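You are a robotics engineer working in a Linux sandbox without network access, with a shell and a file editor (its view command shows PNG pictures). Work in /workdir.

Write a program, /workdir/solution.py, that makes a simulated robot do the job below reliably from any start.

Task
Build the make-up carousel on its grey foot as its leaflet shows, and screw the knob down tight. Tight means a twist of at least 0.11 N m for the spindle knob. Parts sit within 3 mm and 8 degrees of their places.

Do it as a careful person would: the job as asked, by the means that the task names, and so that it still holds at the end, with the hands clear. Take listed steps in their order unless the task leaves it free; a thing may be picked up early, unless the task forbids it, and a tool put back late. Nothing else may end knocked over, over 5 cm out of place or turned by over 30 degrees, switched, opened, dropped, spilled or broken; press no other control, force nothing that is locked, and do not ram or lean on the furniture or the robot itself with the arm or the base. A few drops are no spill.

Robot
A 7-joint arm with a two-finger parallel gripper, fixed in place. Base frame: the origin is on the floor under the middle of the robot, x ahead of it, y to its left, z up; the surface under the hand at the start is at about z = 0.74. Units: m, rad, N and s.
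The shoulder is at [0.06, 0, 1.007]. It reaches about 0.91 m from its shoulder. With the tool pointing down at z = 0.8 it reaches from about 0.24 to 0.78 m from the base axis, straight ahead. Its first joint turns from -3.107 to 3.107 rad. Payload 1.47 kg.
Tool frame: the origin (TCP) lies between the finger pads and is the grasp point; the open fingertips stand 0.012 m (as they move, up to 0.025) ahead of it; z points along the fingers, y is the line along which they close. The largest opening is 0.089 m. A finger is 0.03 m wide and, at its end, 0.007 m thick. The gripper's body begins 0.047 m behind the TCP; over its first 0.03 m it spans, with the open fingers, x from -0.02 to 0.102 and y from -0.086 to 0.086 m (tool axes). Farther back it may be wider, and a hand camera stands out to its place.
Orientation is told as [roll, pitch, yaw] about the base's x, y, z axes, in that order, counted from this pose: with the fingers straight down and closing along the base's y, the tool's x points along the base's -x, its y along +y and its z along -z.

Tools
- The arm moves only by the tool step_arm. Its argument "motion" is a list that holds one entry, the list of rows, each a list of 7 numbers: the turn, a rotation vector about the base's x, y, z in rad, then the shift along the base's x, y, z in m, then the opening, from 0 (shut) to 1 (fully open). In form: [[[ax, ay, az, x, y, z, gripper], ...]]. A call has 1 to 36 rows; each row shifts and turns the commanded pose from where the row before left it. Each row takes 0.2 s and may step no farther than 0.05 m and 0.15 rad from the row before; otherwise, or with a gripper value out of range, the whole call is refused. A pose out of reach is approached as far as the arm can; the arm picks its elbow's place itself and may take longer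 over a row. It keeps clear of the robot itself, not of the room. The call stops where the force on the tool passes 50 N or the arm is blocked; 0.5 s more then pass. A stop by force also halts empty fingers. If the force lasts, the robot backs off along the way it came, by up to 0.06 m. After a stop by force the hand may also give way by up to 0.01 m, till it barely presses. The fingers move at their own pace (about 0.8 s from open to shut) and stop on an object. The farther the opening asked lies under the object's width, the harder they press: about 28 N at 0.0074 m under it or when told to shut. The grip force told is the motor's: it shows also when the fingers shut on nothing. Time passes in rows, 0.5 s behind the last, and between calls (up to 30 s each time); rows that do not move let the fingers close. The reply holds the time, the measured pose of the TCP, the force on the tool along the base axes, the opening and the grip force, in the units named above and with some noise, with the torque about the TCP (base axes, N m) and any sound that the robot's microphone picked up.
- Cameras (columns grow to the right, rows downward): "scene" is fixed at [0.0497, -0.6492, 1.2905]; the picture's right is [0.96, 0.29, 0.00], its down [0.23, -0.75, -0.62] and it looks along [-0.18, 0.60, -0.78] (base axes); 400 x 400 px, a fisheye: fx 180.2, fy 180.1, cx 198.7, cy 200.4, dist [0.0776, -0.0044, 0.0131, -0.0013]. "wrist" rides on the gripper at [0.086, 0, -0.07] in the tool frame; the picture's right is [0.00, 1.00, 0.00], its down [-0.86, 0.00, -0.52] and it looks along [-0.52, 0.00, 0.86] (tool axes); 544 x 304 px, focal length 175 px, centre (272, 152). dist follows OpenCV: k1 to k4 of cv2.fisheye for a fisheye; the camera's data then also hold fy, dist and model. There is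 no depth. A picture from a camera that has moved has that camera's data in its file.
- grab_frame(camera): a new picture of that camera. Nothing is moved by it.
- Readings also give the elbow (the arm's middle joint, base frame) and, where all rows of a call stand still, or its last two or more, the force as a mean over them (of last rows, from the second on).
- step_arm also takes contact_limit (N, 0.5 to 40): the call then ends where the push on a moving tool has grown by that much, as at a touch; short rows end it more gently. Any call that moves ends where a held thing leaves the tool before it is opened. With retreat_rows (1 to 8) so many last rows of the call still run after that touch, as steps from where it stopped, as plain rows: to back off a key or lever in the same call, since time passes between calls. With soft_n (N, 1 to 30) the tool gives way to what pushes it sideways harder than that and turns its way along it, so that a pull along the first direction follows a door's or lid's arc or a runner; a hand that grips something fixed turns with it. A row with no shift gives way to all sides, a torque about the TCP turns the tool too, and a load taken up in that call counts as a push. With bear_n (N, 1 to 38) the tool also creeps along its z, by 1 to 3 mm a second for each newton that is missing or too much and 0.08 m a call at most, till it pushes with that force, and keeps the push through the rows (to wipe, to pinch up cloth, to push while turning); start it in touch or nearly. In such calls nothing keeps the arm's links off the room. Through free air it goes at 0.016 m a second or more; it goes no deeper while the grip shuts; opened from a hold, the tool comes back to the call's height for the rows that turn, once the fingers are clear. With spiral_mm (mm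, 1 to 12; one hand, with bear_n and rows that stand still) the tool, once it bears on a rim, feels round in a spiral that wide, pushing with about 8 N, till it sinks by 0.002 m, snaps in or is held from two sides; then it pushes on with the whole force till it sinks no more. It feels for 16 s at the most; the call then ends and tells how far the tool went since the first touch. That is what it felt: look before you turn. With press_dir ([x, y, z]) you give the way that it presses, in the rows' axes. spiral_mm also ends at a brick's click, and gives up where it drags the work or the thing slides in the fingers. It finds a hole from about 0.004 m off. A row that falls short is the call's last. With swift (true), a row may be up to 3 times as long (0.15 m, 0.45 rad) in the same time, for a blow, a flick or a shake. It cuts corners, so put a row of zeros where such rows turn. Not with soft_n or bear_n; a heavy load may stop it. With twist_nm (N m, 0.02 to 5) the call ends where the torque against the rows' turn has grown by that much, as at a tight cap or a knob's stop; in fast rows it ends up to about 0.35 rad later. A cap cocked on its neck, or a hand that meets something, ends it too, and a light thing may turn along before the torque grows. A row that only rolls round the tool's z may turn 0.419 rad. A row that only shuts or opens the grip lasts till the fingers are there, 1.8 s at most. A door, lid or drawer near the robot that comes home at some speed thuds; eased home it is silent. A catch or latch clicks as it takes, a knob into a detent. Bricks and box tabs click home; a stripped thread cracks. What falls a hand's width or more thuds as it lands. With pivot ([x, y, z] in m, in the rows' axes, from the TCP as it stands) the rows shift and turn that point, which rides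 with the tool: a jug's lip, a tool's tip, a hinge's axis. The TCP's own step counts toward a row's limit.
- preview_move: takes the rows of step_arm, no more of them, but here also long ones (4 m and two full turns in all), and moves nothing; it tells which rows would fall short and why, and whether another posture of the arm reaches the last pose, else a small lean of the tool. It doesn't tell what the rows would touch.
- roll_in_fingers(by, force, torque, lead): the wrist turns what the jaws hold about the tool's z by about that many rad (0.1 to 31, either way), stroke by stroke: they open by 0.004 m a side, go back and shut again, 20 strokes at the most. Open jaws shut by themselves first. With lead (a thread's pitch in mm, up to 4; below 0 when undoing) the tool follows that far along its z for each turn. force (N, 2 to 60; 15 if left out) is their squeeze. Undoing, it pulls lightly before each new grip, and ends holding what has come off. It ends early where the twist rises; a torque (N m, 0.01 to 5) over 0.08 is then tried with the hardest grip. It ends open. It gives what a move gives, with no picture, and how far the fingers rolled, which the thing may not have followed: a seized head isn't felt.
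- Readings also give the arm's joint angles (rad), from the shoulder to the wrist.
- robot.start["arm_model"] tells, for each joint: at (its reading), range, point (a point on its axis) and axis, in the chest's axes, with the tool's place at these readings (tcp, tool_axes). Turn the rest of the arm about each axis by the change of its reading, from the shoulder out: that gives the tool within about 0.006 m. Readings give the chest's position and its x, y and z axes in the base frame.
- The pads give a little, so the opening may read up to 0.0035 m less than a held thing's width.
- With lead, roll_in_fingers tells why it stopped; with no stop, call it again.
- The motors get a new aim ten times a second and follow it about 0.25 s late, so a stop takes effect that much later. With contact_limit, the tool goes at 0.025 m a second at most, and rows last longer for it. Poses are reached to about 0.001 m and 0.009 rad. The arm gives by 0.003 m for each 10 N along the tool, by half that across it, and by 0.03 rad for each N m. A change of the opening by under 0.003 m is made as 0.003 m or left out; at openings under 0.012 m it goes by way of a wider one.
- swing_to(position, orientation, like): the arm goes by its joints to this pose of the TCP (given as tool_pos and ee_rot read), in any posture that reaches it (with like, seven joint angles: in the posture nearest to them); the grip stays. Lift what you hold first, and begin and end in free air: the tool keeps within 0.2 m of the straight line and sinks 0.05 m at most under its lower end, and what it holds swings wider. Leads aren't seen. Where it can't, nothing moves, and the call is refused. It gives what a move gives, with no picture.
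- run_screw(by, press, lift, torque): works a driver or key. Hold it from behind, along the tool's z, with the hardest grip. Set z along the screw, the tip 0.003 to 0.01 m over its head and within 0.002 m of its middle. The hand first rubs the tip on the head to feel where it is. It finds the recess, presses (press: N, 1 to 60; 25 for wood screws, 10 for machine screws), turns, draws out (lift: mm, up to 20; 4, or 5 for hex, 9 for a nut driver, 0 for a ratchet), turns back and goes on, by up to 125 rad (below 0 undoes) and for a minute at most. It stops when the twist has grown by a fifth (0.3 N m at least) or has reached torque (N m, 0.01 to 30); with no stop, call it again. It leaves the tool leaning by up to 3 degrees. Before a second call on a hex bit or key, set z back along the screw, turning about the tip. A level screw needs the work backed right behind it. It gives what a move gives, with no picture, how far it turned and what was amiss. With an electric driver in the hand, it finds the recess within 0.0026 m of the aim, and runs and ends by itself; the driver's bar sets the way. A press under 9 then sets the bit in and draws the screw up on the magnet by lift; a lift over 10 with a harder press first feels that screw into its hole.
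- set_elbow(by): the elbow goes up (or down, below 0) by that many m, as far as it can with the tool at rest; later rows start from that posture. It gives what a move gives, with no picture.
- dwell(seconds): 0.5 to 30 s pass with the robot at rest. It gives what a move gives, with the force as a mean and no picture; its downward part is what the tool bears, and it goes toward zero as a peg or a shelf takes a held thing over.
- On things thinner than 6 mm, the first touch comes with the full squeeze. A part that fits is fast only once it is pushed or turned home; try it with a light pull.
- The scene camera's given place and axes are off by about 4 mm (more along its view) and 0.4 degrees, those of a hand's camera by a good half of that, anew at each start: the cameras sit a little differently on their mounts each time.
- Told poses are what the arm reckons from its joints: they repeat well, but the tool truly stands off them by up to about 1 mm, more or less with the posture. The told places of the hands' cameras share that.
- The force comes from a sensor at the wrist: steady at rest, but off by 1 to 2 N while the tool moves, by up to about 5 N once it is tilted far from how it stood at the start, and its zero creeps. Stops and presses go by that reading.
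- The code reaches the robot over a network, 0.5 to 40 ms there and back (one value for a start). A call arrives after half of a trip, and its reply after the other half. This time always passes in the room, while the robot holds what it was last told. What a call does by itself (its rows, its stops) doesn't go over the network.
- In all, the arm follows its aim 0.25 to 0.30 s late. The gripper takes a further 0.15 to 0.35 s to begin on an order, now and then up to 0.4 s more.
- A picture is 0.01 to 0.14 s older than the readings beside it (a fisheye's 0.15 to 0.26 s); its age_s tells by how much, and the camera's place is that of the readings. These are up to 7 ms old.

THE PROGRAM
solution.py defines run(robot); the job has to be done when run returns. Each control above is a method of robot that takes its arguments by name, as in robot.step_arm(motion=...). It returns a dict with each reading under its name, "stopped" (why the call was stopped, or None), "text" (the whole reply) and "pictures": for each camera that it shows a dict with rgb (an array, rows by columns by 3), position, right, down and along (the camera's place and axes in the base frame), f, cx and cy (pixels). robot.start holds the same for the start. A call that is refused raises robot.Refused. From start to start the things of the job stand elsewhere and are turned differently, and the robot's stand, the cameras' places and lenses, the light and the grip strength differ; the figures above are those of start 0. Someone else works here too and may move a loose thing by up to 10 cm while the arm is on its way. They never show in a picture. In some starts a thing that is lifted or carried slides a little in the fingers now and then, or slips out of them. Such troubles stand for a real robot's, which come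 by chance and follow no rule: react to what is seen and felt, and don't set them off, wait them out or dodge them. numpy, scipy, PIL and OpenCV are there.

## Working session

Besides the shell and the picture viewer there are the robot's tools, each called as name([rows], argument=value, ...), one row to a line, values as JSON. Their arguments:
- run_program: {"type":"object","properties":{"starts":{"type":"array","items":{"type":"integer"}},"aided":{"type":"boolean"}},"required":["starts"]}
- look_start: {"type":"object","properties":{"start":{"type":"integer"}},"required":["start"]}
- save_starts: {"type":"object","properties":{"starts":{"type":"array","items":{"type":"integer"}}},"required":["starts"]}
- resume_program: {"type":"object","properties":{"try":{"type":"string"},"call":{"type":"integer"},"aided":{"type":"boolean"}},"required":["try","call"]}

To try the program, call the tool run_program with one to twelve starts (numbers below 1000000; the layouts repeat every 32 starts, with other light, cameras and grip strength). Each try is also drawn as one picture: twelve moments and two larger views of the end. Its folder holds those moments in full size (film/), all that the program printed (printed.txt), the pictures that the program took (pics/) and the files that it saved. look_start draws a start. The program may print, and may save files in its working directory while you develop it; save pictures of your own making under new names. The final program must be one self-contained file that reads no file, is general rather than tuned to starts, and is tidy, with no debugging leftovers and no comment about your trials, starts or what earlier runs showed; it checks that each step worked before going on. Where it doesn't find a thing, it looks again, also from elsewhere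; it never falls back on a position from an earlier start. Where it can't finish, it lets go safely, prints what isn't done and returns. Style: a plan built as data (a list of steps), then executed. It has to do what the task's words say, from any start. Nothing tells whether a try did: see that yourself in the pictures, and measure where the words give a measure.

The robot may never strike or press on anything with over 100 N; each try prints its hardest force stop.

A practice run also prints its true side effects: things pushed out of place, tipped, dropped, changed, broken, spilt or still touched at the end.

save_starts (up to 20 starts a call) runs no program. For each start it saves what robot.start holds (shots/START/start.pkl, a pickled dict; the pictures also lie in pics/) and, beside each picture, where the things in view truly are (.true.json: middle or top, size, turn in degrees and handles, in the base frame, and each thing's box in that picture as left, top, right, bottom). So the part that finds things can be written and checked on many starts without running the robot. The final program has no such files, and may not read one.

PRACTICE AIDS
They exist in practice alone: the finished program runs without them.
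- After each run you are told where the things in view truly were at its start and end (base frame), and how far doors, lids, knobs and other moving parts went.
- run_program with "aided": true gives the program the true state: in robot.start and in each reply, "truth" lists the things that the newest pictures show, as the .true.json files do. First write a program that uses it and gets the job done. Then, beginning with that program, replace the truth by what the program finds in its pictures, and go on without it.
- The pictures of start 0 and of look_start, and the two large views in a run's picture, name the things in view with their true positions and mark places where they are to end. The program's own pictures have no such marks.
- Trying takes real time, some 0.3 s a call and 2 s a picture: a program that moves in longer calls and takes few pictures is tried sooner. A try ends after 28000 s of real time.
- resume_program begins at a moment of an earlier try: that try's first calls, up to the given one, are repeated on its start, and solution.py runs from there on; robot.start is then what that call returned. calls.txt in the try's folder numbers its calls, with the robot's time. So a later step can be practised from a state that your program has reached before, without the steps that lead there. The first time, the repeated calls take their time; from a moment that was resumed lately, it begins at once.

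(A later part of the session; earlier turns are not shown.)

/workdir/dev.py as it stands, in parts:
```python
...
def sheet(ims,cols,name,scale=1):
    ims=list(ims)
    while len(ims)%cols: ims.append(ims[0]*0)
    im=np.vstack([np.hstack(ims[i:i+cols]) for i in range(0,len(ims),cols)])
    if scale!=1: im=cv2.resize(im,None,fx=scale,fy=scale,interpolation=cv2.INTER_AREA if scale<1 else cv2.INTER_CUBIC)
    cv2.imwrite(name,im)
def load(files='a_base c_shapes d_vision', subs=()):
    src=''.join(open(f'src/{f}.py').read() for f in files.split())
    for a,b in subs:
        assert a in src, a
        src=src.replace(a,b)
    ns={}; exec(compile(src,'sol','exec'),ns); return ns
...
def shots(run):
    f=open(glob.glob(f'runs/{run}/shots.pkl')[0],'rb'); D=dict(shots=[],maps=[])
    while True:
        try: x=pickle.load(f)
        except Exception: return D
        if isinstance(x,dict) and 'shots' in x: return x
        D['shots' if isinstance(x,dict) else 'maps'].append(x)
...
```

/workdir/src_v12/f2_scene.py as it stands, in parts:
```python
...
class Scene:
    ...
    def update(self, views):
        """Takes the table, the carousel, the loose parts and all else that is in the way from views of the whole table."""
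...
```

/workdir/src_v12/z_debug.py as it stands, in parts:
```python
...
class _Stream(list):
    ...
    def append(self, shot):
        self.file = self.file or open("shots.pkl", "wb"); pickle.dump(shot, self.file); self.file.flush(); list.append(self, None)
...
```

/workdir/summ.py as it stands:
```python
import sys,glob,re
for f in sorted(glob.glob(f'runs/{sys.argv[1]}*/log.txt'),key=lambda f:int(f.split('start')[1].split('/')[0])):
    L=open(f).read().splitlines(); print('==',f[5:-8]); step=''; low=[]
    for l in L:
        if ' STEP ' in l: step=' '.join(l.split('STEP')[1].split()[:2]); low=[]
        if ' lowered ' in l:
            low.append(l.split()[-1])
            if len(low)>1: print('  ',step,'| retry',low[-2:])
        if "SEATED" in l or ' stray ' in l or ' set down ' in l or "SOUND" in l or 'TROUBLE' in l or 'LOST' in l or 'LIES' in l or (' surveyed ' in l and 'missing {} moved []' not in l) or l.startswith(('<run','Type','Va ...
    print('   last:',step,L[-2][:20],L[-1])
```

run_program(starts=[408,1023,1028,1142,1121,1093,1239,1212,1173,1227,1050,1069], aided=true)

```text
start 408: the program ran to its end; ended at 1252 s after 659 calls; force stops 0; side effects: none; picture: runs/074_start408/film.png
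truly, at the start (base frame, m): carousel foot middle [0.452, -0.182, 0.812], turned 91.0 degrees; turntable dish middle [0.321, 0.027, 0.752], turned -87.0 degrees; grooved column middle [0.26, -0.549, 0.785], turned 6.0 degrees; dish divider middle [0.548, -0.329, 0.775], turned 171.0 degrees; dish divider middle [0.542, -0.368, 0.775], turned 171.0 degrees; dish divider middle [0.536, -0.408, 0.775], turned 171.0 degrees; dish divider middle [0.53, -0.447, 0.775], turned 171.0 degrees; cup deck middle [0.522, 0.054, 0.748], turned -83.0 degrees; brush cup middle [0.33, -0.177, 0.762], turned -56.0 degrees; brush cup middle [0.339, -0.109, 0.762], turned -113.0 degrees; brush cup middle [0.638, -0.46, 0.762], turned -78.0 degrees; brush cup middle [0.416, -0.5, 0.762], turned 177.0 degrees; bearing ball middle [0.331, -0.374, 0.748], turned 87.0 degrees; bearing ball middle [0.316, -0.424, 0.748], turned -41.0 degrees; bearing ball middle [0.336, -0.46, 0.748], turned 26.0 degrees; bearing ball middle [0.214, -0.448, 0.748], turned 142.0 degrees
truly, at the end (base frame, m): turntable dish middle [0.453, -0.182, 0.78], turned -130.0 degrees; dish divider middle [0.497, -0.171, 0.802], turned 14.0 degrees; dish divider middle [0.463, -0.227, 0.802], turned -75.0 degrees; dish divider middle [0.408, -0.193, 0.802], turned -166.0 degrees; cup deck middle [0.452, -0.182, 0.865], turned -76.0 degrees; brush cup middle [0.43, -0.22, 0.864], turned 17.0 degrees; brush cup middle [0.415, -0.159, 0.864], turned 128.0 degrees; brush cup middle [0.49, -0.204, 0.864], turned -67.0 degrees; brush cup middle [0.475, -0.144, 0.864], turned -63.0 degrees; spindle collar middle [0.452, -0.182, 0.868], turned -103.0 degrees; spindle knob middle [0.452, -0.182, 0.888], turned -45.0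 degrees; carousel leaflet middle [0.753, -0.151, 0.873], turned -94.0 degrees; divider block middle [0.539, -0.388, 0.748], turned -99.0 degrees; ball block middle [0.26, -0.37, 0.746], turned -90.0 degrees
the knob is tight at 0.19 N m

start 1023: the program ran to its end; ended at 1253 s after 675 calls; force stops 0; side effects: none; picture: runs/074_start1023/film.png
truly, at the start (base frame, m): carousel foot middle [0.28, 0.47, 0.812], turned 0.0 degrees; turntable dish middle [0.077, 0.344, 0.752], turned -95.0 degrees; grooved column middle [0.717, 0.477, 0.785], turned 169.0 degrees; dish divider middle [0.442, 0.567, 0.775], turned -91.0 degrees; dish divider middle [0.482, 0.566, 0.775], turned -91.0 degrees; dish divider middle [0.522, 0.565, 0.775], turned -91.0 degrees; dish divider middle [0.562, 0.564, 0.775], turned -91.0 degrees; cup deck middle [0.109, 0.554, 0.748], turned 4.0 degrees; brush cup middle [0.53, 0.468, 0.762], turned -29.0 degrees; brush cup middle [0.287, 0.293, 0.762], turned 79.0 degrees; brush cup middle [0.608, 0.663, 0.762], turned 178.0 degrees; brush cup middle [0.648, 0.541, 0.762], turned 2.0 degrees; bearing ball middle [0.49, 0.396, 0.748], turned -59.0 degrees; bearing ball middle [0.381, 0.545, 0.748], turned 89.0 degrees; bearing ball middle [0.418, 0.373, 0.748], turned 114.0 degrees; bearing ball middle [0.44, 0.424, 0.748], turned -45.0 degrees
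truly, at the end (base frame, m): carousel foot middle [0.28, 0.47, 0.812], turned 0.0 degrees; turntable dish middle [0.28, 0.471, 0.78], turned -111.0 degrees; grooved column middle [0.28, 0.47, 0.817], turned 103.0 degrees; dish divider middle [0.269, 0.516, 0.802], turned 104.0 degrees; dish divider middle [0.325, 0.481, 0.802], turned 14.0 degrees; dish divider middle [0.236, 0.46, 0.802], turned -167.0 degrees; dish divider middle [0.29, 0.426, 0.802], turned -77.0 degrees; cup deck middle [0.28, 0.471, 0.865], turned 13.0 degrees; brush cup middle [0.243, 0.494, 0.864], turned 78.0 degrees; brush cup middle [0.257, 0.434, 0.864], turned 112.0 degrees; brush cup middle [0.303, 0.508, 0.864], turned -91.0 degrees; brush cup middle [0.318, 0.447, 0.864], turned 110.0 degrees; spindle collar middle [0.28, 0.47, 0.868], turned -118.0 degrees; spindle knob middle [0.28, 0.47, 0.888], turned -114.0 degrees; divider block middle [0.502, 0.565, 0.748], turned -1.0 degrees; carousel leaflet middle [0.198, 0.792, 0.873], turned -15.0 degrees
the knob is tight at 0.18 N m

start 1028: the program ran to its end; ended at 1276 s after 673 calls; force stops 0; side effects: none; picture: runs/074_start1028/film.png
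truly, at the start (base frame, m): carousel foot middle [0.376, -0.174, 0.812], turned -84.0 degrees; turntable dish middle [0.31, 0.05, 0.752], turned 18.0 degrees; grooved column middle [0.388, -0.436, 0.785], turned -118.0 degrees; dish divider middle [0.545, -0.303, 0.775], turned 180.0 degrees; dish divider middle [0.545, -0.343, 0.775], turned 180.0 degrees; dish divider middle [0.544, -0.383, 0.775], turned 180.0 degrees; dish divider middle [0.544, -0.423, 0.775], turned 180.0 degrees; cup deck middle [0.521, 0.042, 0.748], turned 99.0 degrees; brush cup middle [0.565, -0.196, 0.762], turned 5.0 degrees; brush cup middle [0.31, -0.629, 0.762], turned 35.0 degrees; brush cup middle [0.32, -0.43, 0.762], turned 14.0 degrees; brush cup middle [0.454, -0.537, 0.762], turned 111.0 degrees; bearing ball middle [0.386, -0.563, 0.748], turned 15.0 degrees; bearing ball middle [0.507, -0.122, 0.748], turned -67.0 degrees; bearing ball middle [0.443, -0.324, 0.748], turned -67.0 degrees; bearing ball middle [0.398, -0.382, 0.748], turned -73.0 degrees
truly, at the end (base frame, m): carousel foot middle [0.376, -0.174, 0.812], turned -84.0 degrees; turntable dish middle [0.376, -0.174, 0.78], turned -21.0 degrees; grooved column middle [0.376, -0.174, 0.817], turned -81.0 degrees; dish divider middle [0.421, -0.166, 0.802], turned 10.0 degrees; dish divider middle [0.383, -0.219, 0.802], turned -80.0 degrees; dish divider middle [0.368, -0.129, 0.802], turned 99.0 degrees; dish divider middle [0.331, -0.182, 0.802], turned -170.0 degrees; cup deck middle [0.376, -0.174, 0.865], turned 99.0 degrees; brush cup middle [0.412, -0.199, 0.864], turned 89.0 degrees; brush cup middle [0.35, -0.209, 0.864], turned -2.0 degrees; brush cup middle [0.401, -0.138, 0.864], turned 126.0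 degrees; brush cup middle [0.341, -0.148, 0.864], turned -178.0 degrees; spindle collar middle [0.376, -0.174, 0.868], turned -86.0 degrees; spindle knob middle [0.376, -0.174, 0.888], turned 3.0 degrees; ball block middle [0.26, -0.37, 0.746], turned -90.0 degrees; divider block middle [0.545, -0.363, 0.748], turned -90.0 degrees
the knob is tight at 0.18 N m

start 1142: the program ran to its end; ended at 1412 s after 758 calls; force stops 0; side effects: none; picture: runs/074_start1142/film.png
truly, at the start (base frame, m): carousel foot middle [0.219, 0.489, 0.812], turned -1.0 degrees; turntable dish middle [0.018, 0.377, 0.752], turned -86.0 degrees; grooved column middle [0.286, 0.621, 0.785], turned 11.0 degrees; dish divider middle [0.381, 0.569, 0.775], turned -90.0 degrees; dish divider middle [0.421, 0.569, 0.775], turned -90.0 degrees; dish divider middle [0.461, 0.569, 0.775], turned -90.0 degrees; dish divider middle [0.501, 0.569, 0.775], turned -90.0 degrees; cup deck middle [0.042, 0.576, 0.748], turned -2.0 degrees; brush cup middle [0.576, 0.433, 0.762], turned 143.0 degrees; brush cup middle [0.625, 0.539, 0.762], turned 102.0 degrees; brush cup middle [0.421, 0.467, 0.762], turned 91.0 degrees; brush cup middle [0.492, 0.472, 0.762], turned -152.0 degrees; bearing ball middle [0.22, 0.365, 0.748], turned -66.0 degrees; bearing ball middle [0.53, 0.289, 0.748], turned 54.0 degrees; bearing ball middle [0.502, 0.363, 0.756], turned 169.0 degrees; bearing ball middle [0.275, 0.283, 0.748], turned 26.0 degrees
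truly, at the end (base frame, m): turntable dish middle [0.219, 0.49, 0.78], turned -117.0 degrees; dish divider middle [0.238, 0.448, 0.802], turned -65.0 degrees; cup deck middle [0.219, 0.49, 0.865], turned -66.0 degrees; brush cup middle [0.204, 0.449, 0.864], turned 168.0 degrees; brush cup middle [0.235, 0.531, 0.864], turned 178.0 degrees; brush cup middle [0.26, 0.474, 0.864], turned 25.0 degrees; brush cup middle [0.178, 0.505, 0.864], turned -38.0 degrees; spindle collar middle [0.219, 0.49, 0.868], turned -78.0 degrees; spindle knob middle [0.219, 0.49, 0.888], turned 59.0 degrees; carousel leaflet middle [0.193, 0.793, 0.873], turned -9.0 degrees; divider block middle [0.441, 0.569, 0.748], turned 0.0 degrees; ball block middle [0.436, 0.359, 0.746], turned 4.0 degrees
the knob is tight at 0.17 N m

start 1121: the program ran to its end; ended at 1988 s after 1100 calls; force stops 0; side effects: none; picture: runs/074_start1121/film.png
truly, at the start (base frame, m): carousel foot middle [0.476, -0.125, 0.812], turned 177.0 degrees; turntable dish middle [0.329, 0.084, 0.752], turned -96.0 degrees; grooved column middle [0.332, -0.39, 0.785], turned 163.0 degrees; dish divider middle [0.515, -0.285, 0.775], turned 180.0 degrees; dish divider middle [0.515, -0.325, 0.775], turned 180.0 degrees; dish divider middle [0.515, -0.365, 0.775], turned 180.0 degrees; dish divider middle [0.515, -0.405, 0.775], turned 180.0 degrees; cup deck middle [0.538, 0.071, 0.748], turned -89.0 degrees; brush cup middle [0.325, -0.072, 0.762], turned 3.0 degrees; brush cup middle [0.342, -0.301, 0.762], turned -125.0 degrees; brush cup middle [0.42, -0.324, 0.762], turned 84.0 degrees; brush cup middle [0.285, -0.576, 0.762], turned 122.0 degrees; bearing ball middle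 [0.212, -0.342, 0.748], turned -31.0 degrees; bearing ball middle [0.313, -0.118, 0.748], turned 133.0 degrees; bearing ball middle [0.362, -0.134, 0.748], turned -63.0 degrees; bearing ball middle [0.423, -0.227, 0.748], turned -90.0 degrees
truly, at the end (base frame, m): turntable dish middle [0.476, -0.125, 0.78], turned -132.0 degrees; dish divider middle [0.518, -0.107, 0.802], turned 23.0 degrees; dish divider middle [0.495, -0.167, 0.802], turned -67.0 degrees; dish divider middle [0.435, -0.143, 0.802], turned -156.0 degrees; cup deck middle [0.476, -0.125, 0.865], turned -67.0 degrees; brush cup middle [0.46, -0.166, 0.864], turned -39.0 degrees; brush cup middle [0.493, -0.084, 0.864], turned -6.0 degrees; brush cup middle [0.516, -0.142, 0.864], turned 99.0 degrees; brush cup middle [0.436, -0.109, 0.864], turned -177.0 degrees; spindle collar middle [0.477, -0.125, 0.868], turned -134.0 degrees; spindle knob middle [0.477, -0.125, 0.888], turned -33.0 degrees; carousel leaflet middle [0.744, -0.122, 0.873], turned -96.0 degrees; divider block middle [0.515, -0.345, 0.748], turned -90.0 degrees; ball block middle [0.26, -0.32, 0.746], turned -90.0 degrees
the knob is tight at 0.18 N m

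start 1093: the program ran to its end; ended at 1320 s after 720 calls; force stops 0; side effects: none; picture: runs/074_start1093/film.png
truly, at the start (base frame, m): carousel foot middle [0.43, -0.174, 0.812], turned -80.0 degrees; turntable dish middle [0.309, 0.073, 0.752], turned 72.0 degrees; grooved column middle [0.306, -0.104, 0.785], turned -167.0 degrees; dish divider middle [0.483, -0.34, 0.775], turned 178.0 degrees; dish divider middle [0.482, -0.38, 0.775], turned 178.0 degrees; dish divider middle [0.481, -0.42, 0.775], turned 178.0 degrees; dish divider middle [0.48, -0.46, 0.775], turned 178.0 degrees; cup deck middle [0.506, 0.05, 0.748], turned -92.0 degrees; brush cup middle [0.554, -0.215, 0.762], turned 134.0 degrees; brush cup middle [0.386, -0.387, 0.762], turned -145.0 degrees; brush cup middle [0.525, -0.573, 0.762], turned 5.0 degrees; brush cup middle [0.389, -0.456, 0.762], turned -141.0 degrees; bearing ball middle [0.319, -0.222, 0.748], turned 65.0 degrees; bearing ball middle [0.322, -0.36, 0.748], turned -50.0 degrees; bearing ball middle [0.319, -0.399, 0.748], turned 49.0 degrees; bearing ball middle [0.242, -0.536, 0.748], turned 132.0 degrees
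truly, at the end (base frame, m): carousel foot middle [0.43, -0.175, 0.812], turned -80.0 degrees; turntable dish middle [0.43, -0.174, 0.78], turned 28.0 degrees; grooved column middle [0.43, -0.174, 0.817], turned -165.0 degrees; dish divider middle [0.475, -0.162, 0.802], turned 16.0 degrees; dish divider middle [0.443, -0.218, 0.802], turned -73.0 degrees; dish divider middle [0.387, -0.186, 0.802], turned -165.0 degrees; cup deck middle [0.43, -0.174, 0.865], turned -164.0 degrees; brush cup middle [0.409, -0.213, 0.864], turned 90.0 degrees; brush cup middle [0.451, -0.136, 0.864], turned -40.0 degrees; brush cup middle [0.469, -0.196, 0.864], turned 69.0 degrees; brush cup middle [0.391, -0.153, 0.864], turned -105.0 degrees; spindle collar middle [0.43, -0.175, 0.868], turned -82.0 degrees; spindle knob middle [0.43, -0.175, 0.888], turned -118.0 degrees; divider block middle [0.481, -0.399, 0.748], turned -92.0 degrees; carousel leaflet middle [0.74, -0.26, 0.873], turned -83.0 degrees; ball block middle [0.26, -0.37, 0.746], turned -90.0 degrees
truly, parts that move: light switch rocker turns from -7 (shut) to 7 (open) degrees: 7 at the start, 7 to 7 on the way, 7 at the end
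the knob is tight at 0.19 N m

start 1239: the program ran to its end; ended at 1561 s after 887 calls; force stops 0; side effects: none; picture: runs/074_start1239/film.png
truly, at the start (base frame, m): carousel foot middle [0.415, 0.465, 0.812], turned 88.0 degrees; turntable dish middle [0.388, 0.67, 0.752], turned -3.0 degrees; grooved column middle [0.388, 0.081, 0.785], turned 114.0 degrees; dish divider middle [0.56, 0.319, 0.775], turned -175.0 degrees; dish divider middle [0.563, 0.279, 0.775], turned -175.0 degrees; dish divider middle [0.567, 0.239, 0.775], turned -175.0 degrees; dish divider middle [0.57, 0.199, 0.775], turned -175.0 degrees; cup deck middle [0.572, 0.638, 0.748], turned -94.0 degrees; brush cup middle [0.395, 0.329, 0.762], turned -88.0 degrees; brush cup middle [0.471, 0.233, 0.762], turned -21.0 degrees; brush cup middle [0.363, 0.163, 0.762], turned -3.0 degrees; brush cup middle [0.525, 0.129, 0.762], turned 34.0 degrees; bearing ball middle [0.476, 0.363, 0.748], turned 145.0 degrees; bearing ball middle [0.265, 0.464, 0.748], turned 102.0 degrees; bearing ball middle [0.54, 0.418, 0.748], turned 157.0 degrees; spindle collar middle [0.418, 0.153, 0.745], turned 7.0 degrees
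truly, at the end (base frame, m): carousel foot middle [0.415, 0.465, 0.812], turned 88.0 degrees; turntable dish middle [0.415, 0.465, 0.78], turned 41.0 degrees; grooved column middle [0.415, 0.465, 0.817], turned -176.0 degrees; dish divider middle [0.411, 0.511, 0.802], turned 95.0 degrees; dish divider middle [0.46, 0.469, 0.802], turned 5.0 degrees; dish divider middle [0.369, 0.461, 0.802], turned -175.0 degrees; dish divider middle [0.418, 0.42, 0.802], turned -85.0 degrees; cup deck middle [0.415, 0.465, 0.865], turned 4.0 degrees; brush cup middle [0.395, 0.329, 0.762], turned -88.0 degrees; brush cup middle [0.471, 0.233, 0.762], turned -21.0 degrees; brush cup middle [0.363, 0.163, 0.762], turned -3.0 degrees; brush cup middle [0.525, 0.129, 0.762], turned 34.0 degrees; spindle collar middle [0.415, 0.465, 0.868], turned 56.0 degrees; spindle knob middle [0.63, 0.385, 0.753], turned -133.0 degrees; ball block middle [0.31, 0.28, 0.746], turned -90.0 degrees
gave up, as there is no clear way
not done: knob onto the spindle
not done: screw the knob down tight
not done: cup 1 into its hole
not done: cup 2 into its hole
not done: cup 3 into its hole
not done: cup 4 into its hole

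start 1212: the program ran to its end; ended at 1205 s after 657 calls; force stops 0; side effects: none; picture: runs/074_start1212/film.png
truly, at the start (base frame, m): carousel foot middle [0.168, 0.519, 0.812], turned -94.0 degrees; turntable dish middle [-0.031, 0.436, 0.752], turned 2.0 degrees; grooved column middle [0.334, 0.506, 0.785], turned -35.0 degrees; dish divider middle [0.336, 0.616, 0.775], turned -92.0 degrees; dish divider middle [0.376, 0.614, 0.775], turned -92.0 degrees; dish divider middle [0.416, 0.613, 0.775], turned -92.0 degrees; dish divider middle [0.456, 0.612, 0.775], turned -92.0 degrees; cup deck middle [-0.038, 0.63, 0.748], turned -179.0 degrees; brush cup middle [0.333, 0.42, 0.762], turned 64.0 degrees; brush cup middle [0.417, 0.439, 0.762], turned -131.0 degrees; brush cup middle [0.253, 0.643, 0.762], turned -70.0 degrees; brush cup middle [0.514, 0.516, 0.762], turned 122.0 degrees; bearing ball middle [0.163, 0.398, 0.748], turned -49.0 degrees; bearing ball middle [0.271, 0.572, 0.748], turned 139.0 degrees; bearing ball middle [0.533, 0.598, 0.748], turned 61.0 degrees; bearing ball middle [0.459, 0.528, 0.748], turned -8.0 degrees
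truly, at the end (base frame, m): turntable dish middle [0.167, 0.52, 0.78], turned 73.0 degrees; dish divider middle [0.148, 0.561, 0.802], turned 115.0 degrees; dish divider middle [0.209, 0.539, 0.802], turned 26.0 degrees; dish divider middle [0.127, 0.499, 0.802], turned -154.0 degrees; cup deck middle [0.168, 0.519, 0.865], turned 116.0 degrees; brush cup middle [0.126, 0.534, 0.864], turned 162.0 degrees; brush cup middle [0.153, 0.478, 0.864], turned -95.0 degrees; brush cup middle [0.209, 0.505, 0.864], turned -85.0 degrees; brush cup middle [0.182, 0.561, 0.864], turned 137.0 degrees; spindle collar middle [0.168, 0.519, 0.868], turned 24.0 degrees; spindle knob middle [0.168, 0.519, 0.888], turned 48.0 degrees; divider block middle [0.396, 0.614, 0.748], turned -2.0 degrees; carousel leaflet middle [0.249, 0.847, 0.873], turned -6.0 degrees; ball block middle [0.37, 0.36, 0.746], turned 0.0 degrees
the knob is tight at 0.18 N m

start 1173: the program ran to its end; ended at 1356 s after 714 calls; force stops 0; side effects: none; picture: runs/074_start1173/film.png
truly, at the start (base frame, m): carousel foot middle [0.39, -0.131, 0.812], turned -89.0 degrees; turntable dish middle [0.321, 0.084, 0.752], turned -87.0 degrees; grooved column middle [0.259, -0.089, 0.785], turned 70.0 degrees; dish divider middle [0.523, -0.259, 0.775], turned -176.0 degrees; dish divider middle [0.527, -0.299, 0.775], turned -176.0 degrees; dish divider middle [0.53, -0.339, 0.775], turned -176.0 degrees; dish divider middle [0.533, -0.379, 0.775], turned -176.0 degrees; cup deck middle [0.521, 0.068, 0.748], turned -30.0 degrees; brush cup middle [0.266, -0.534, 0.762], turned -130.0 degrees; brush cup middle [0.328, -0.407, 0.762], turned -48.0 degrees; brush cup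 middle [0.559, -0.502, 0.762], turned -33.0 degrees; brush cup middle [0.427, -0.469, 0.762], turned 93.0 degrees; bearing ball middle [0.342, -0.32, 0.748], turned 12.0 degrees; bearing ball middle [0.426, -0.38, 0.748], turned -150.0 degrees; bearing ball middle [0.327, -0.25, 0.748], turned -10.0 degrees; bearing ball middle [0.383, -0.4, 0.748], turned 21.0 degrees
truly, at the end (base frame, m): carousel foot middle [0.39, -0.13, 0.812], turned -88.0 degrees; turntable dish middle [0.39, -0.13, 0.78], turned -108.0 degrees; grooved column middle [0.39, -0.13, 0.817], turned 124.0 degrees; dish divider middle [0.428, -0.104, 0.802], turned 35.0 degrees; dish divider middle [0.416, -0.169, 0.802], turned -55.0 degrees; dish divider middle [0.364, -0.093, 0.802], turned 124.0 degrees; dish divider middle [0.352, -0.157, 0.802], turned -145.0 degrees; cup deck middle [0.39, -0.13, 0.865], turned -55.0 degrees; brush cup middle [0.383, -0.174, 0.864], turned -141.0 degrees; brush cup middle [0.347, -0.123, 0.864], turned 5.0 degrees; brush cup middle [0.433, -0.138, 0.864], turned -15.0 degrees; brush cup middle [0.398, -0.087, 0.864], turned 51.0 degrees; spindle collar middle [0.39, -0.13, 0.868], turned -79.0 degrees; spindle knob middle [0.39, -0.13, 0.888], turned 37.0 degrees; ball block middle [0.26, -0.32, 0.746], turned -90.0 degrees; divider block middle [0.528, -0.319, 0.748], turned -85.0 degrees
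the knob is tight at 0.20 N m

start 1227: the program ran to its end; ended at 1737 s after 936 calls; force stops 0; side effects: none; picture: runs/074_start1227/film.png
truly, at the start (base frame, m): carousel foot middle [0.328, 0.532, 0.812], turned -48.0 degrees; turntable dish middle [0.132, 0.613, 0.752], turned -42.0 degrees; grooved column middle [0.628, 0.301, 0.785], turned -109.0 degrees; dish divider middle [0.533, 0.48, 0.775], turned -135.0 degrees; dish divider middle [0.561, 0.451, 0.775], turned -135.0 degrees; dish divider middle [0.59, 0.423, 0.775], turned -135.0 degrees; dish divider middle [0.618, 0.395, 0.775], turned -135.0 degrees; cup deck middle [0.257, 0.766, 0.748], turned -47.0 degrees; brush cup middle [0.229, 0.453, 0.762], turned 141.0 degrees; brush cup middle [0.477, 0.401, 0.762], turned -171.0 degrees; brush cup middle [0.534, 0.336, 0.762], turned 117.0 degrees; brush cup middle [0.503, 0.24, 0.762], turned -10.0 degrees; bearing ball middle [0.441, 0.276, 0.748], turned -27.0 degrees; bearing ball middle [0.449, 0.51, 0.748], turned 14.0 degrees; bearing ball middle [0.553, 0.136, 0.748], turned 33.0 degrees; bearing ball middle [0.392, 0.352, 0.748], turned -39.0 degrees
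truly, at the end (base frame, m): turntable dish middle [0.328, 0.532, 0.78], turned -60.0 degrees; dish divider middle [0.372, 0.543, 0.802], turned 14.0 degrees; dish divider middle [0.317, 0.577, 0.802], turned 104.0 degrees; cup deck middle [0.327, 0.532, 0.865], turned -76.0 degrees; brush cup middle [0.35, 0.57, 0.864], turned -176.0 degrees; brush cup middle [0.29, 0.554, 0.864], turned -68.0 degrees; brush cup middle [0.365, 0.509, 0.864], turned 71.0 degrees; brush cup middle [0.304, 0.494, 0.864], turned 23.0 degrees; spindle collar middle [0.327, 0.532, 0.868], turned -80.0 degrees; spindle knob middle [0.328, 0.532, 0.888], turned 36.0 degrees; carousel leaflet middle [0.628, 0.65, 0.873], turned -50.0 degrees; ball block middle [0.375, 0.276, 0.746], turned -45.0 degrees; divider block middle [0.576, 0.437, 0.748], turned -45.0 degrees
the knob is tight at 0.17 N m

start 1050: the program ran to its end; ended at 1293 s after 678 calls; force stops 0; side effects: none; picture: runs/074_start1050/film.png
truly, at the start (base frame, m): carousel foot middle [0.42, -0.18, 0.812], turned -90.0 degrees; turntable dish middle [0.331, 0.036, 0.752], turned -90.0 degrees; grooved column middle [0.556, -0.541, 0.785], turned 83.0 degrees; dish divider middle [0.548, -0.334, 0.775], turned 170.0 degrees; dish divider middle [0.542, -0.374, 0.775], turned 170.0 degrees; dish divider middle [0.535, -0.413, 0.775], turned 170.0 degrees; dish divider middle [0.528, -0.453, 0.775], turned 170.0 degrees; cup deck middle [0.531, 0.038, 0.748], turned -86.0 degrees; brush cup middle [0.436, -0.288, 0.762], turned -81.0 degrees; brush cup middle [0.312, -0.1, 0.762], turned -88.0 degrees; brush cup middle [0.33, -0.571, 0.762], turned -127.0 degrees; brush cup middle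 [0.379, -0.413, 0.762], turned 178.0 degrees; bearing ball middle [0.546, -0.2, 0.748], turned 59.0 degrees; bearing ball middle [0.323, -0.285, 0.748], turned -173.0 degrees; bearing ball middle [0.315, -0.238, 0.748], turned -61.0 degrees; bearing ball middle [0.44, -0.607, 0.748], turned -178.0 degrees
truly, at the end (base frame, m): turntable dish middle [0.42, -0.18, 0.78], turned -134.0 degrees; dish divider middle [0.465, -0.171, 0.802], turned 12.0 degrees; dish divider middle [0.43, -0.225, 0.802], turned -78.0 degrees; dish divider middle [0.376, -0.19, 0.802], turned -168.0 degrees; cup deck middle [0.421, -0.181, 0.865], turned -78.0 degrees; brush cup middle [0.458, -0.204, 0.864], turned -36.0 degrees; brush cup middle [0.396, -0.217, 0.864], turned -155.0 degrees; brush cup middle [0.445, -0.144, 0.864], turned -13.0 degrees; brush cup middle [0.384, -0.156, 0.864], turned -160.0 degrees; spindle collar middle [0.42, -0.18, 0.868], turned -101.0 degrees; spindle knob middle [0.42, -0.18, 0.888], turned 19.0 degrees; carousel leaflet middle [0.725, -0.232, 0.873], turned -90.0 degrees; divider block middle [0.538, -0.393, 0.748], turned -100.0 degrees; ball block middle [0.26, -0.37, 0.746], turned -90.0 degrees
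the knob is tight at 0.17 N m

start 1069: the program ran to its end; ended at 1225 s after 636 calls; force stops 0; side effects: none; picture: runs/074_start1069/film.png
truly, at the start (base frame, m): carousel foot middle [0.274, 0.546, 0.812], turned 131.0 degrees; turntable dish middle [0.058, 0.591, 0.752], turned 133.0 degrees; grooved column middle [0.158, 0.479, 0.785], turned 96.0 degrees; dish divider middle [0.459, 0.478, 0.775], turned -136.0 degrees; dish divider middle [0.487, 0.449, 0.775], turned -136.0 degrees; dish divider middle [0.514, 0.42, 0.775], turned -136.0 degrees; dish divider middle [0.542, 0.392, 0.775], turned -136.0 degrees; cup deck middle [0.21, 0.726, 0.748], turned -52.0 degrees; brush cup middle [0.442, 0.247, 0.762], turned 16.0 degrees; brush cup middle [0.511, 0.132, 0.762], turned -134.0 degrees; brush cup middle [0.339, 0.325, 0.762], turned 68.0 degrees; brush cup middle [0.587, 0.312, 0.762], turned 122.0 degrees; bearing ball middle [0.411, 0.594, 0.748], turned -40.0 degrees; bearing ball middle [0.347, 0.669, 0.748], turned -161.0 degrees; bearing ball middle [0.318, 0.414, 0.748], turned 76.0 degrees; bearing ball middle [0.393, 0.286, 0.748], turned -86.0 degrees
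truly, at the end (base frame, m): carousel foot middle [0.274, 0.546, 0.812], turned 131.0 degrees; turntable dish middle [0.274, 0.546, 0.78], turned -153.0 degrees; dish divider middle [0.25, 0.584, 0.802], turned 122.0 degrees; dish divider middle [0.312, 0.57, 0.802], turned 32.0 degrees; dish divider middle [0.235, 0.522, 0.802], turned -149.0 degrees; dish divider middle [0.298, 0.508, 0.802], turned -57.0 degrees; cup deck middle [0.273, 0.546, 0.865], turned -148.0 degrees; brush cup middle [0.263, 0.503, 0.864], turned 64.0 degrees; brush cup middle [0.231, 0.556, 0.864], turned -161.0 degrees; brush cup middle [0.317, 0.536, 0.864], turned 26.0 degrees; brush cup middle [0.283, 0.589, 0.864], turned 76.0 degrees; spindle collar middle [0.274, 0.546, 0.868], turned 129.0 degrees; spindle knob middle [0.274, 0.546, 0.888], turned 131.0 degrees; carousel leaflet middle [0.487, 0.755, 0.873], turned -52.0 degrees; divider block middle [0.501, 0.435, 0.748], turned -46.0 degrees; ball block middle [0.304, 0.276, 0.746], turned -45.0 degrees
the knob is tight at 0.16 N m
```

```bash
cd /workdir && python summ.py 074 | grep -v "cup . | retry\|SEATED ball" | cut -c1-170 | head -90
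```

```text
== 074_start408
   last: cup 4 [1247 #117 c658] car cpu 85 rss 387
== 074_start1023
   divider 4 | retry ['84.70', '84.80']
   divider 4 | retry ['84.80', '-0.20']
   cup 4 | [1208 #115 c647] set down cup [538. 424. 740.] | err [ -70.  -239.     0.5] mytilt 0 yaw 0 tilt 0
   last: cup 4 [1249 #120 c673] car cpu 86 rss 386
== 074_start1028
   last: cup 4 [1272 #120 c672] car cpu 84 rss 389
== 074_start1050
   divider 2 | retry ['84.90', '84.90']
   divider 2 | retry ['84.90', '0.20']
   last: cup 4 [1289 #121 c675] car cpu 87 rss 387
== 074_start1069
   last: cup 4 [1221 #113 c634] car cpu 84 rss 384
== 074_start1093
   deck onto | [692 #82 c439] TROUBLE stopped in row 7: the held thing left the tool; the commanded pose is now the measured one || ['stopped in row 7: the held thing lef
   deck onto | [692 #83 c440] LOST deck [ -0.19 -66.48  30.9 ] [511.1  -69.3  833.73] 
   deck onto | [733 #89 c466] stray deck [506.71  17.03 740.  ] 0.70 [456.34  33.11 743.  ] | err [-0.3  0.   0. ] mytilt 0 yaw -0 tilt 0
   last: cup 4 [1316 #137 c719] car cpu 113 rss 387
== 074_start1121
   column over | [412 #53 c261] TROUBLE stopped in row 6: the held thing left the tool; the commanded pose is now the measured one || ['stopped in row 6: the held thing l
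   column over | [412 #54 c262] LOST column [ 0.03 -0.15 82.94] [ 389.3  -326.5   895.94] 
   column over | [457 #60 c288] stray column [ 392.47 -360.78  759.44] 0.70 [ 405.23 -362.45  768.  ] | err [-0.7  0.7 -0.1] mytilt 77 yaw 1 tilt 77
   column over | [543 #73 c339] set down column [ 425.43 -419.3   759.98] | err [-51. -87. -10.] mytilt 90 yaw -24 tilt 77
   column over | [543 #73 c339] TROUBLE the column is only half turned over || []
   column over | [583 #79 c365] stray column [ 427.95 -420.43  759.82] 0.71 [ 366. -462.  768.] | err [-0.5 -0.1 -0.1] mytilt 90 yaw -1 tilt 90
   column over | [665 #92 c416] set down column [ 364. -460.  740.] | err [-25.  -17.   25.5] mytilt 0 yaw -45 tilt 90
   divider 4 | [971 #116 c588] set down divider [ 380. -464.  740.] | err [-115. -297.  -32.] mytilt 0 yaw -173 tilt 0
   divider 4 | [971 #116 c588] TROUBLE the divider does not go in || []
   divider 4 | retry ['17.40', '0.70']
   deck onto | [1121 #135 c674] TROUBLE stopped in row 10: the held thing left the tool; the commanded pose is now the measured one || ['stopped in row 10: the held thing
   deck onto | [1121 #136 c675] LOST deck [ 0.79 66.6  31.83] [507.9   46.3  918.54] 
   deck onto | [1164 #142 c701] stray deck [515.54  23.71 740.  ] 0.70 [517.63  73.2  748.  ] | err [-0.5 -0.3  0. ] mytilt 0 yaw 0 tilt 0
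   cup 3 | [1719 #184 c934] TROUBLE stopped in row 5: the held thing left the tool; the commanded pose is now the measured one || ['stopped in row 5: the held thing left 
   cup 3 | [1719 #185 c935] LOST cup [-0.05  0.07 49.74] [324.7  -70.9  809.94] 
   cup 3 | [1763 #191 c962] stray cup [327.66 -72.87 740.  ] 0.75 [328.82 -78.8  783.  ] | err [-0.3  0.1  0.5] mytilt 0 yaw 0 tilt 0
   last: cup 4 [1984 #218 c1098] ca cpu 226 rss 386
== 074_start1142
   make room | [119 #17 c68] set down column [614. 326. 740.] | err [ 328.  -295.     0.5] mytilt 0 yaw 4 tilt 0
   make room | [154 #19 c85] set down collar [-52. 630. 740.] | err [-262.   22.    0.] mytilt 0 yaw 0 tilt 0
   ball 6 | [370 #46 c224] TROUBLE the ball is in the way of the fingers || ["stopped in row 9: the force on the tool changed by as much as was asked; the commanded pose 
   ball 6 | [416 #52 c252] stray ball [500.87 364.21 748.  ] 0.89 [500.87 362.21 758.  ] | err [-0.1  1.2  0. ] mytilt 0 yaw 0 tilt 16
   last: cup 4 [1408 #138 c755] car cpu 96 rss 387
== 074_start1173
   ball 6 | [321 #45 c203] TROUBLE the cup is not where it was || []
   ball 6 | [367 #56 c239] surveyed missing {} moved ['knob'] carousel [ 389.73 -130.82  740.  ]
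   last: cup 4 [1352 #131 c713] car cpu 92 rss 386
== 074_start1212
   collar over | retry ['7.70', '8.00']
   collar over | retry ['8.00', '-0.30']
   last: cup 4 [1200 #115 c655] car cpu 84 rss 387
== 074_start1227
   find the | [47 #13 c40] surveyed missing {} moved ['knob'] carousel [327.14 530.88 740.  ]
   deck onto | [806 #100 c517] UNSEATED deck 1  | err [-0.  -4.2 -4. ] mytilt 0 yaw -4 tilt 12
   deck onto | [832 #103 c530] UNSEATED deck 3  | err [-0.  -4.2 -4. ] mytilt 0 yaw -4 tilt 12
   deck onto | [832 #103 c530] TROUBLE the deck is not in its seat || []
   deck onto | [853 #106 c544] UNSEATED deck 3  | err [-0.  -4.2 -4. ] mytilt 0 yaw -4 tilt 12
   deck onto | [942 #119 c584] TROUBLE the deck is not where it was || []
   deck onto | [966 #122 c598] UNSEATED deck 3  | err [-0.1 -4.2 -4. ] mytilt 0 yaw -4 tilt 12
   deck onto | [1060 #135 c639] TROUBLE the deck is not where it was || []
   deck onto | [1082 #138 c653] UNSEATED deck 3  | err [-0.4 -4.1 -4. ] mytilt 0 yaw -4 tilt 12
   deck onto | [1203 #152 c704] set down deck [644. 128. 740.] | err [ 316. -407. -121.] mytilt 0 yaw -4 tilt 13
   deck onto | retry ['0.10', '-0.30']
   last: cup 4 [1732 #190 c932] car cpu 226 rss 386
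== 074_start1239
   knob onto | [780 #90 c498] TROUBLE there is no clear way || []
   knob onto | [828 #101 c534] TROUBLE there is no clear way || []
   knob onto | [899 #112 c569] TROUBLE there is no clear way || []
   knob onto | [968 #123 c604] TROUBLE there is no clear way || []
   knob onto | [1039 #134 c639] TROUBLE there is no clear way || []
   knob onto | [1110 #145 c674] TROUBLE there is no clear way || []
   knob onto | [1178 #156 c709] TROUBLE there is no clear way || []
   knob onto | [1252 #167 c744] TROUBLE there is no clear way || []
   knob onto | [1321 #178 c779] TROUBLE there is no clear way || []
   knob onto | [1389 #189 c814] TROUBLE there is no clear way || []
   knob onto | [1457 #200 c849] TROUBLE there is no clear way || []
   knob onto | [1530 #211 c884] TROUBLE there is no clear way || []
   last: knob onto [1530 #211 c884] TRO cpu 530 rss 387
```

```bash
cd /workdir && cat show.py | head -30; grep -n "STEP knob" -A40 runs/074_start1239/printed.txt | cut -c1-200 | head -70
```

```text
import dev,sys,numpy as np,cv2
S=dev.shots(sys.argv[1])['shots']; ks=[int(k) for k in sys.argv[2:]]; ims=[]
for k in ks:
    im=S[k]['pic']['rgb'][...,::-1].copy(); cv2.putText(im,str(k),(3,14),0,.5,(0,0,255)); ims.append(im)
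dev.sheet(ims,min(3,len(ims)) if len(ims)!=4 else 2,'v/a.png',1 if len(ims)>4 else 1.4)
```

```bash
cd /workdir && cat src/z_debug.py | sed -n 30,81p; grep -n "" runs/074_start1239/printed.txt | sed -n '1,400p' | grep -n "knob" | cut -c1-260 | head; python show.py 074_start1239 3 4 8 9 89 100
```

```text
    if what[0] == "carousel": extra = _truth(b, COLUMN if s.has(COLUMN) else FOOT, what[1] @ Pose(32 * UP * s.has(COLUMN)))
    if what[0] == "seated": extra = _truth(b, s.built[-1].shape, s.carousel @ s.built[-1].pose)
    if what[0] == "surveyed":
        extra = f"missing { {k.name: s.missing(k) for k in KIT if s.missing(k)} } moved {[t.shape.name for t in s.moved(what[1])]} carousel {_fmt(s.carousel)}"
        pickle.dump((len(SHOTS), s.ground.astype(np.uint16), s.table.astype(bool), s.grid.corner), SHOTS.file)
    if what[0] == "LOST": b.lost = what[1].shape.name
    if what[0] == "TROUBLE": extra = " || " + str([l for l in b.arm.reply["text"].splitlines() if "reach" in l or "stop" in l])[:200]
    LOG.write(f"[{b.arm.reply['clock']:.0f} #{len(SHOTS) - 1} c{CALLS[0]}] " + " ".join(map(_fmt, what)) + extra + "\n"); LOG.flush()
Builder.note = _note
_seated = Scene.seated
def _s(s, part, views):
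    r = _seated(s, part, views)
    if not r or len(views) > 1: B.note("UNSEATED" if not r else "SEATED", part.shape.name, len(views), _truth(B, part.shape, s.carousel @ part.pose))
    return r
Scene.seated = _s
def _picture(b):
    r = b.robot.grab_frame(camera="wrist"); b.truth = r.get("truth")
    f = sys._getframe(1); tag = []
    while f and f.f_code.co_name != "carry_out": tag.append(f.f_code.co_name); f = f.f_back
    SHOTS.append(dict(pic=r["pictures"]["wrist"], truth=b.truth, tag=tag[:4], call=CALLS[0], reply={k: v for k, v in {**r, **b.arm.reply}.items() if k not in ("truth", "pictures", "text")}, state=_state(b)))
    return {**b.arm.reply, "pictures": r["pictures"]}
def _state(b):
    P = lambda p: (p.p.copy(), p.R.copy()); s = b.scene
    if not hasattr(b, "camera"): return None
    return dict(carousel=s.carousel and P(s.carousel), built=[(t.shape.name, P(t.pose)) for t in s.built], loose=[(t.shape.name, P(t.pose)) for t in s.loose],
                held=b.held and (b.held.shape.name, P(b.held.pose)), seat=P(b.camera.seat), wood=b.camera.wood, jaws=b.arm.jaws)
Builder.picture = _picture
_init = Builder.__init__
def _new(b, robot):
    global B
    B = b; _init(b, robot)
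Builder.__init__ = _new
CALLS = [0]
class _Counting:
    def __init__(self, robot): self.robot = robot
    def __getattr__(self, name):
        value = getattr(self.robot, name)
        if name in ("start", "Refused"): return value
        def call(**kw):
            try: r = value(**kw)
            except self.robot.Refused as e: LOG.write(f"   refused {name} {np.round(kw['position'], 2) if name == 'swing_to' else ''} {str(e)[-60:]}\n"); raise
            CALLS[0] += 1
            if r.get("sound") or "sound" in r.get("text", ""): LOG.write(f"   SOUND c{CALLS[0]} {[l for l in r['text'].splitlines() if 'sound' in l]}\n")
            return r
        return call
_run = run
def run(robot):
    global LOG
    LOG = open("log.txt", "w"); t0 = time.process_time()
    try: _run(_Counting(robot))
    except BaseException: print(traceback.format_exc()[-40:]); LOG.write(traceback.format_exc())
    LOG.write(f"cpu {time.process_time() - t0:.0f} rss {resource.getrusage(resource.RUSAGE_SELF).ru_maxrss // 1024}\n"); LOG.flush()
2:2:not done: knob onto the spindle
3:3:not done: screw the knob down tight
```

View /workdir/v/a.png

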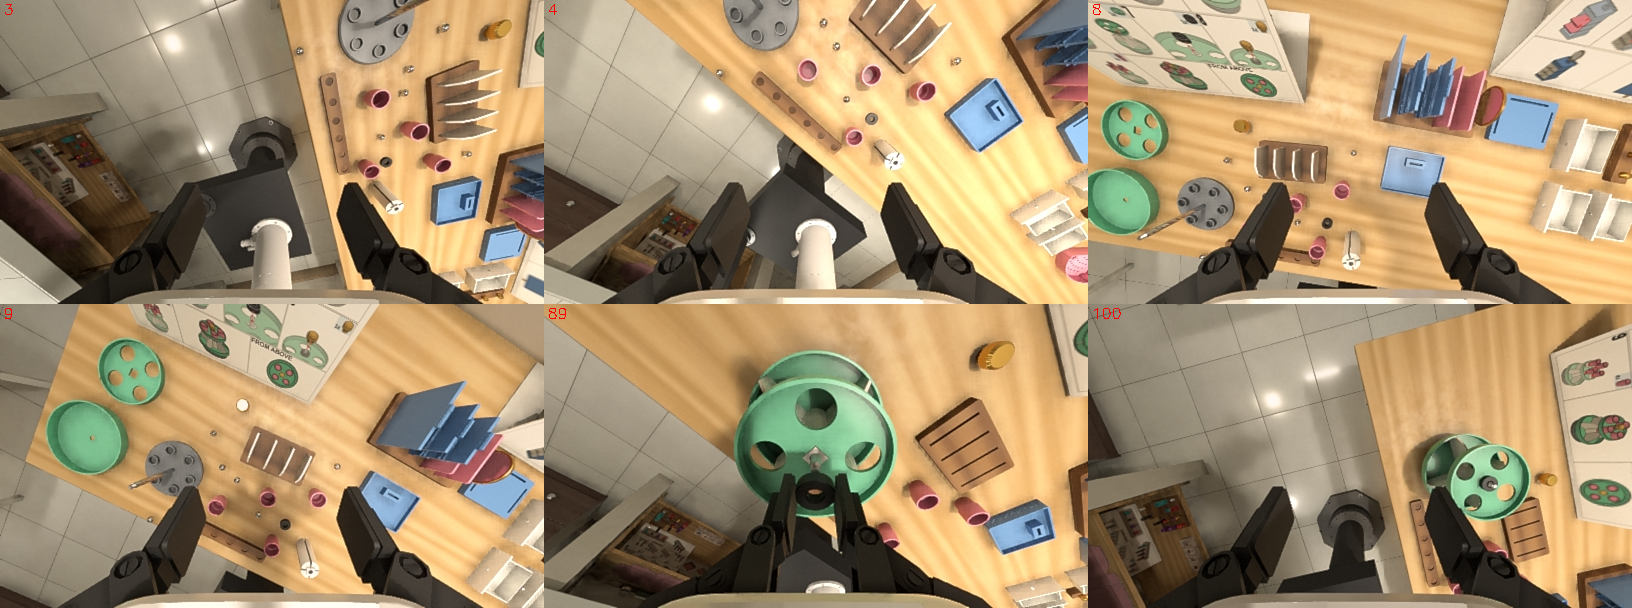

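```bash
cd /workdir && grep -n "STEP knob" -A12 runs/074_start1239/log.txt | cut -c1-200 | head -20; cat > t89.py <<'E'
import dev,sys,numpy as np,cv2
ns=dev.load(dev.ALL); globals().update({k:v for k,v in ns.items() if not k.startswith('__')})
np.set_printoptions(suppress=True,precision=1,linewidth=200)
D=dev.shots(sys.argv[1]); S=D['shots']; k=int(sys.argv[2])
print([(n,p[0]) for n,p in S[k]['state']['loose']],S[k]['state']['wood'])
ims=[]
for m in D['maps'][:2]:
    g=cv2.applyColorMap(np.uint8(np.clip(m[1],0,300)*255/300),cv2.COLORMAP_JET); g[~m[2]]//=2
    for n,p in S[k]['state']['loose']: cv2.circle(g,tuple(np.int32((p[0][:2]-m[3])/2)),8,(255,255,255))
    ims.append(g[::-1])
dev.sheet(ims,2,'v/a.png',0.9)
E
python t89.py 074_start1239 90
```

```text
159:[780 #90 c498] STEP knob onto the spindle
160-[780 #90 c498] TROUBLE there is no clear way || []
161-[828 #101 c534] surveyed missing {} moved [] carousel [415.18 465.56 740.  ] r[0.0, -0.0, 1.649]
162-[828 #101 c534] TROUBLE there is no clear way || []
163-[899 #112 c569] surveyed missing {} moved [] carousel [415.04 465.5  740.  ] r[0.0, 0.0, 1.648]
164-[899 #112 c569] TROUBLE there is no clear way || []
165-[968 #123 c604] surveyed missing {} moved [] carousel [415.06 465.52 740.  ] r[0.0, 0.0, 1.646]
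166-[968 #123 c604] TROUBLE there is no clear way || []
167-[1039 #134 c639] surveyed missing {} moved [] carousel [415.21 465.41 740.  ] r[0.0, 0.0, 1.648]
168-[1039 #134 c639] TROUBLE there is no clear way || []
169-[1110 #145 c674] surveyed missing {} moved [] carousel [415.17 465.43 740.  ] r[0.0, 0.0, 1.649]
170-[1110 #145 c674] TROUBLE there is no clear way || []
171-[1178 #156 c709] surveyed missing {} moved [] carousel [415.13 465.43 740.  ] r[0.0, 0.0, 1.647]
[('cup', array([527.4, 130.2, 740. ])), ('cup', array([473.2, 234.1, 740. ])), ('cup', array([395.9, 330.8, 740. ])), ('cup', array([364. , 164.3, 740. ])), ('knob', array([632.1, 386. , 740. ]))] [ 0.2 -0.4  5.2]
```

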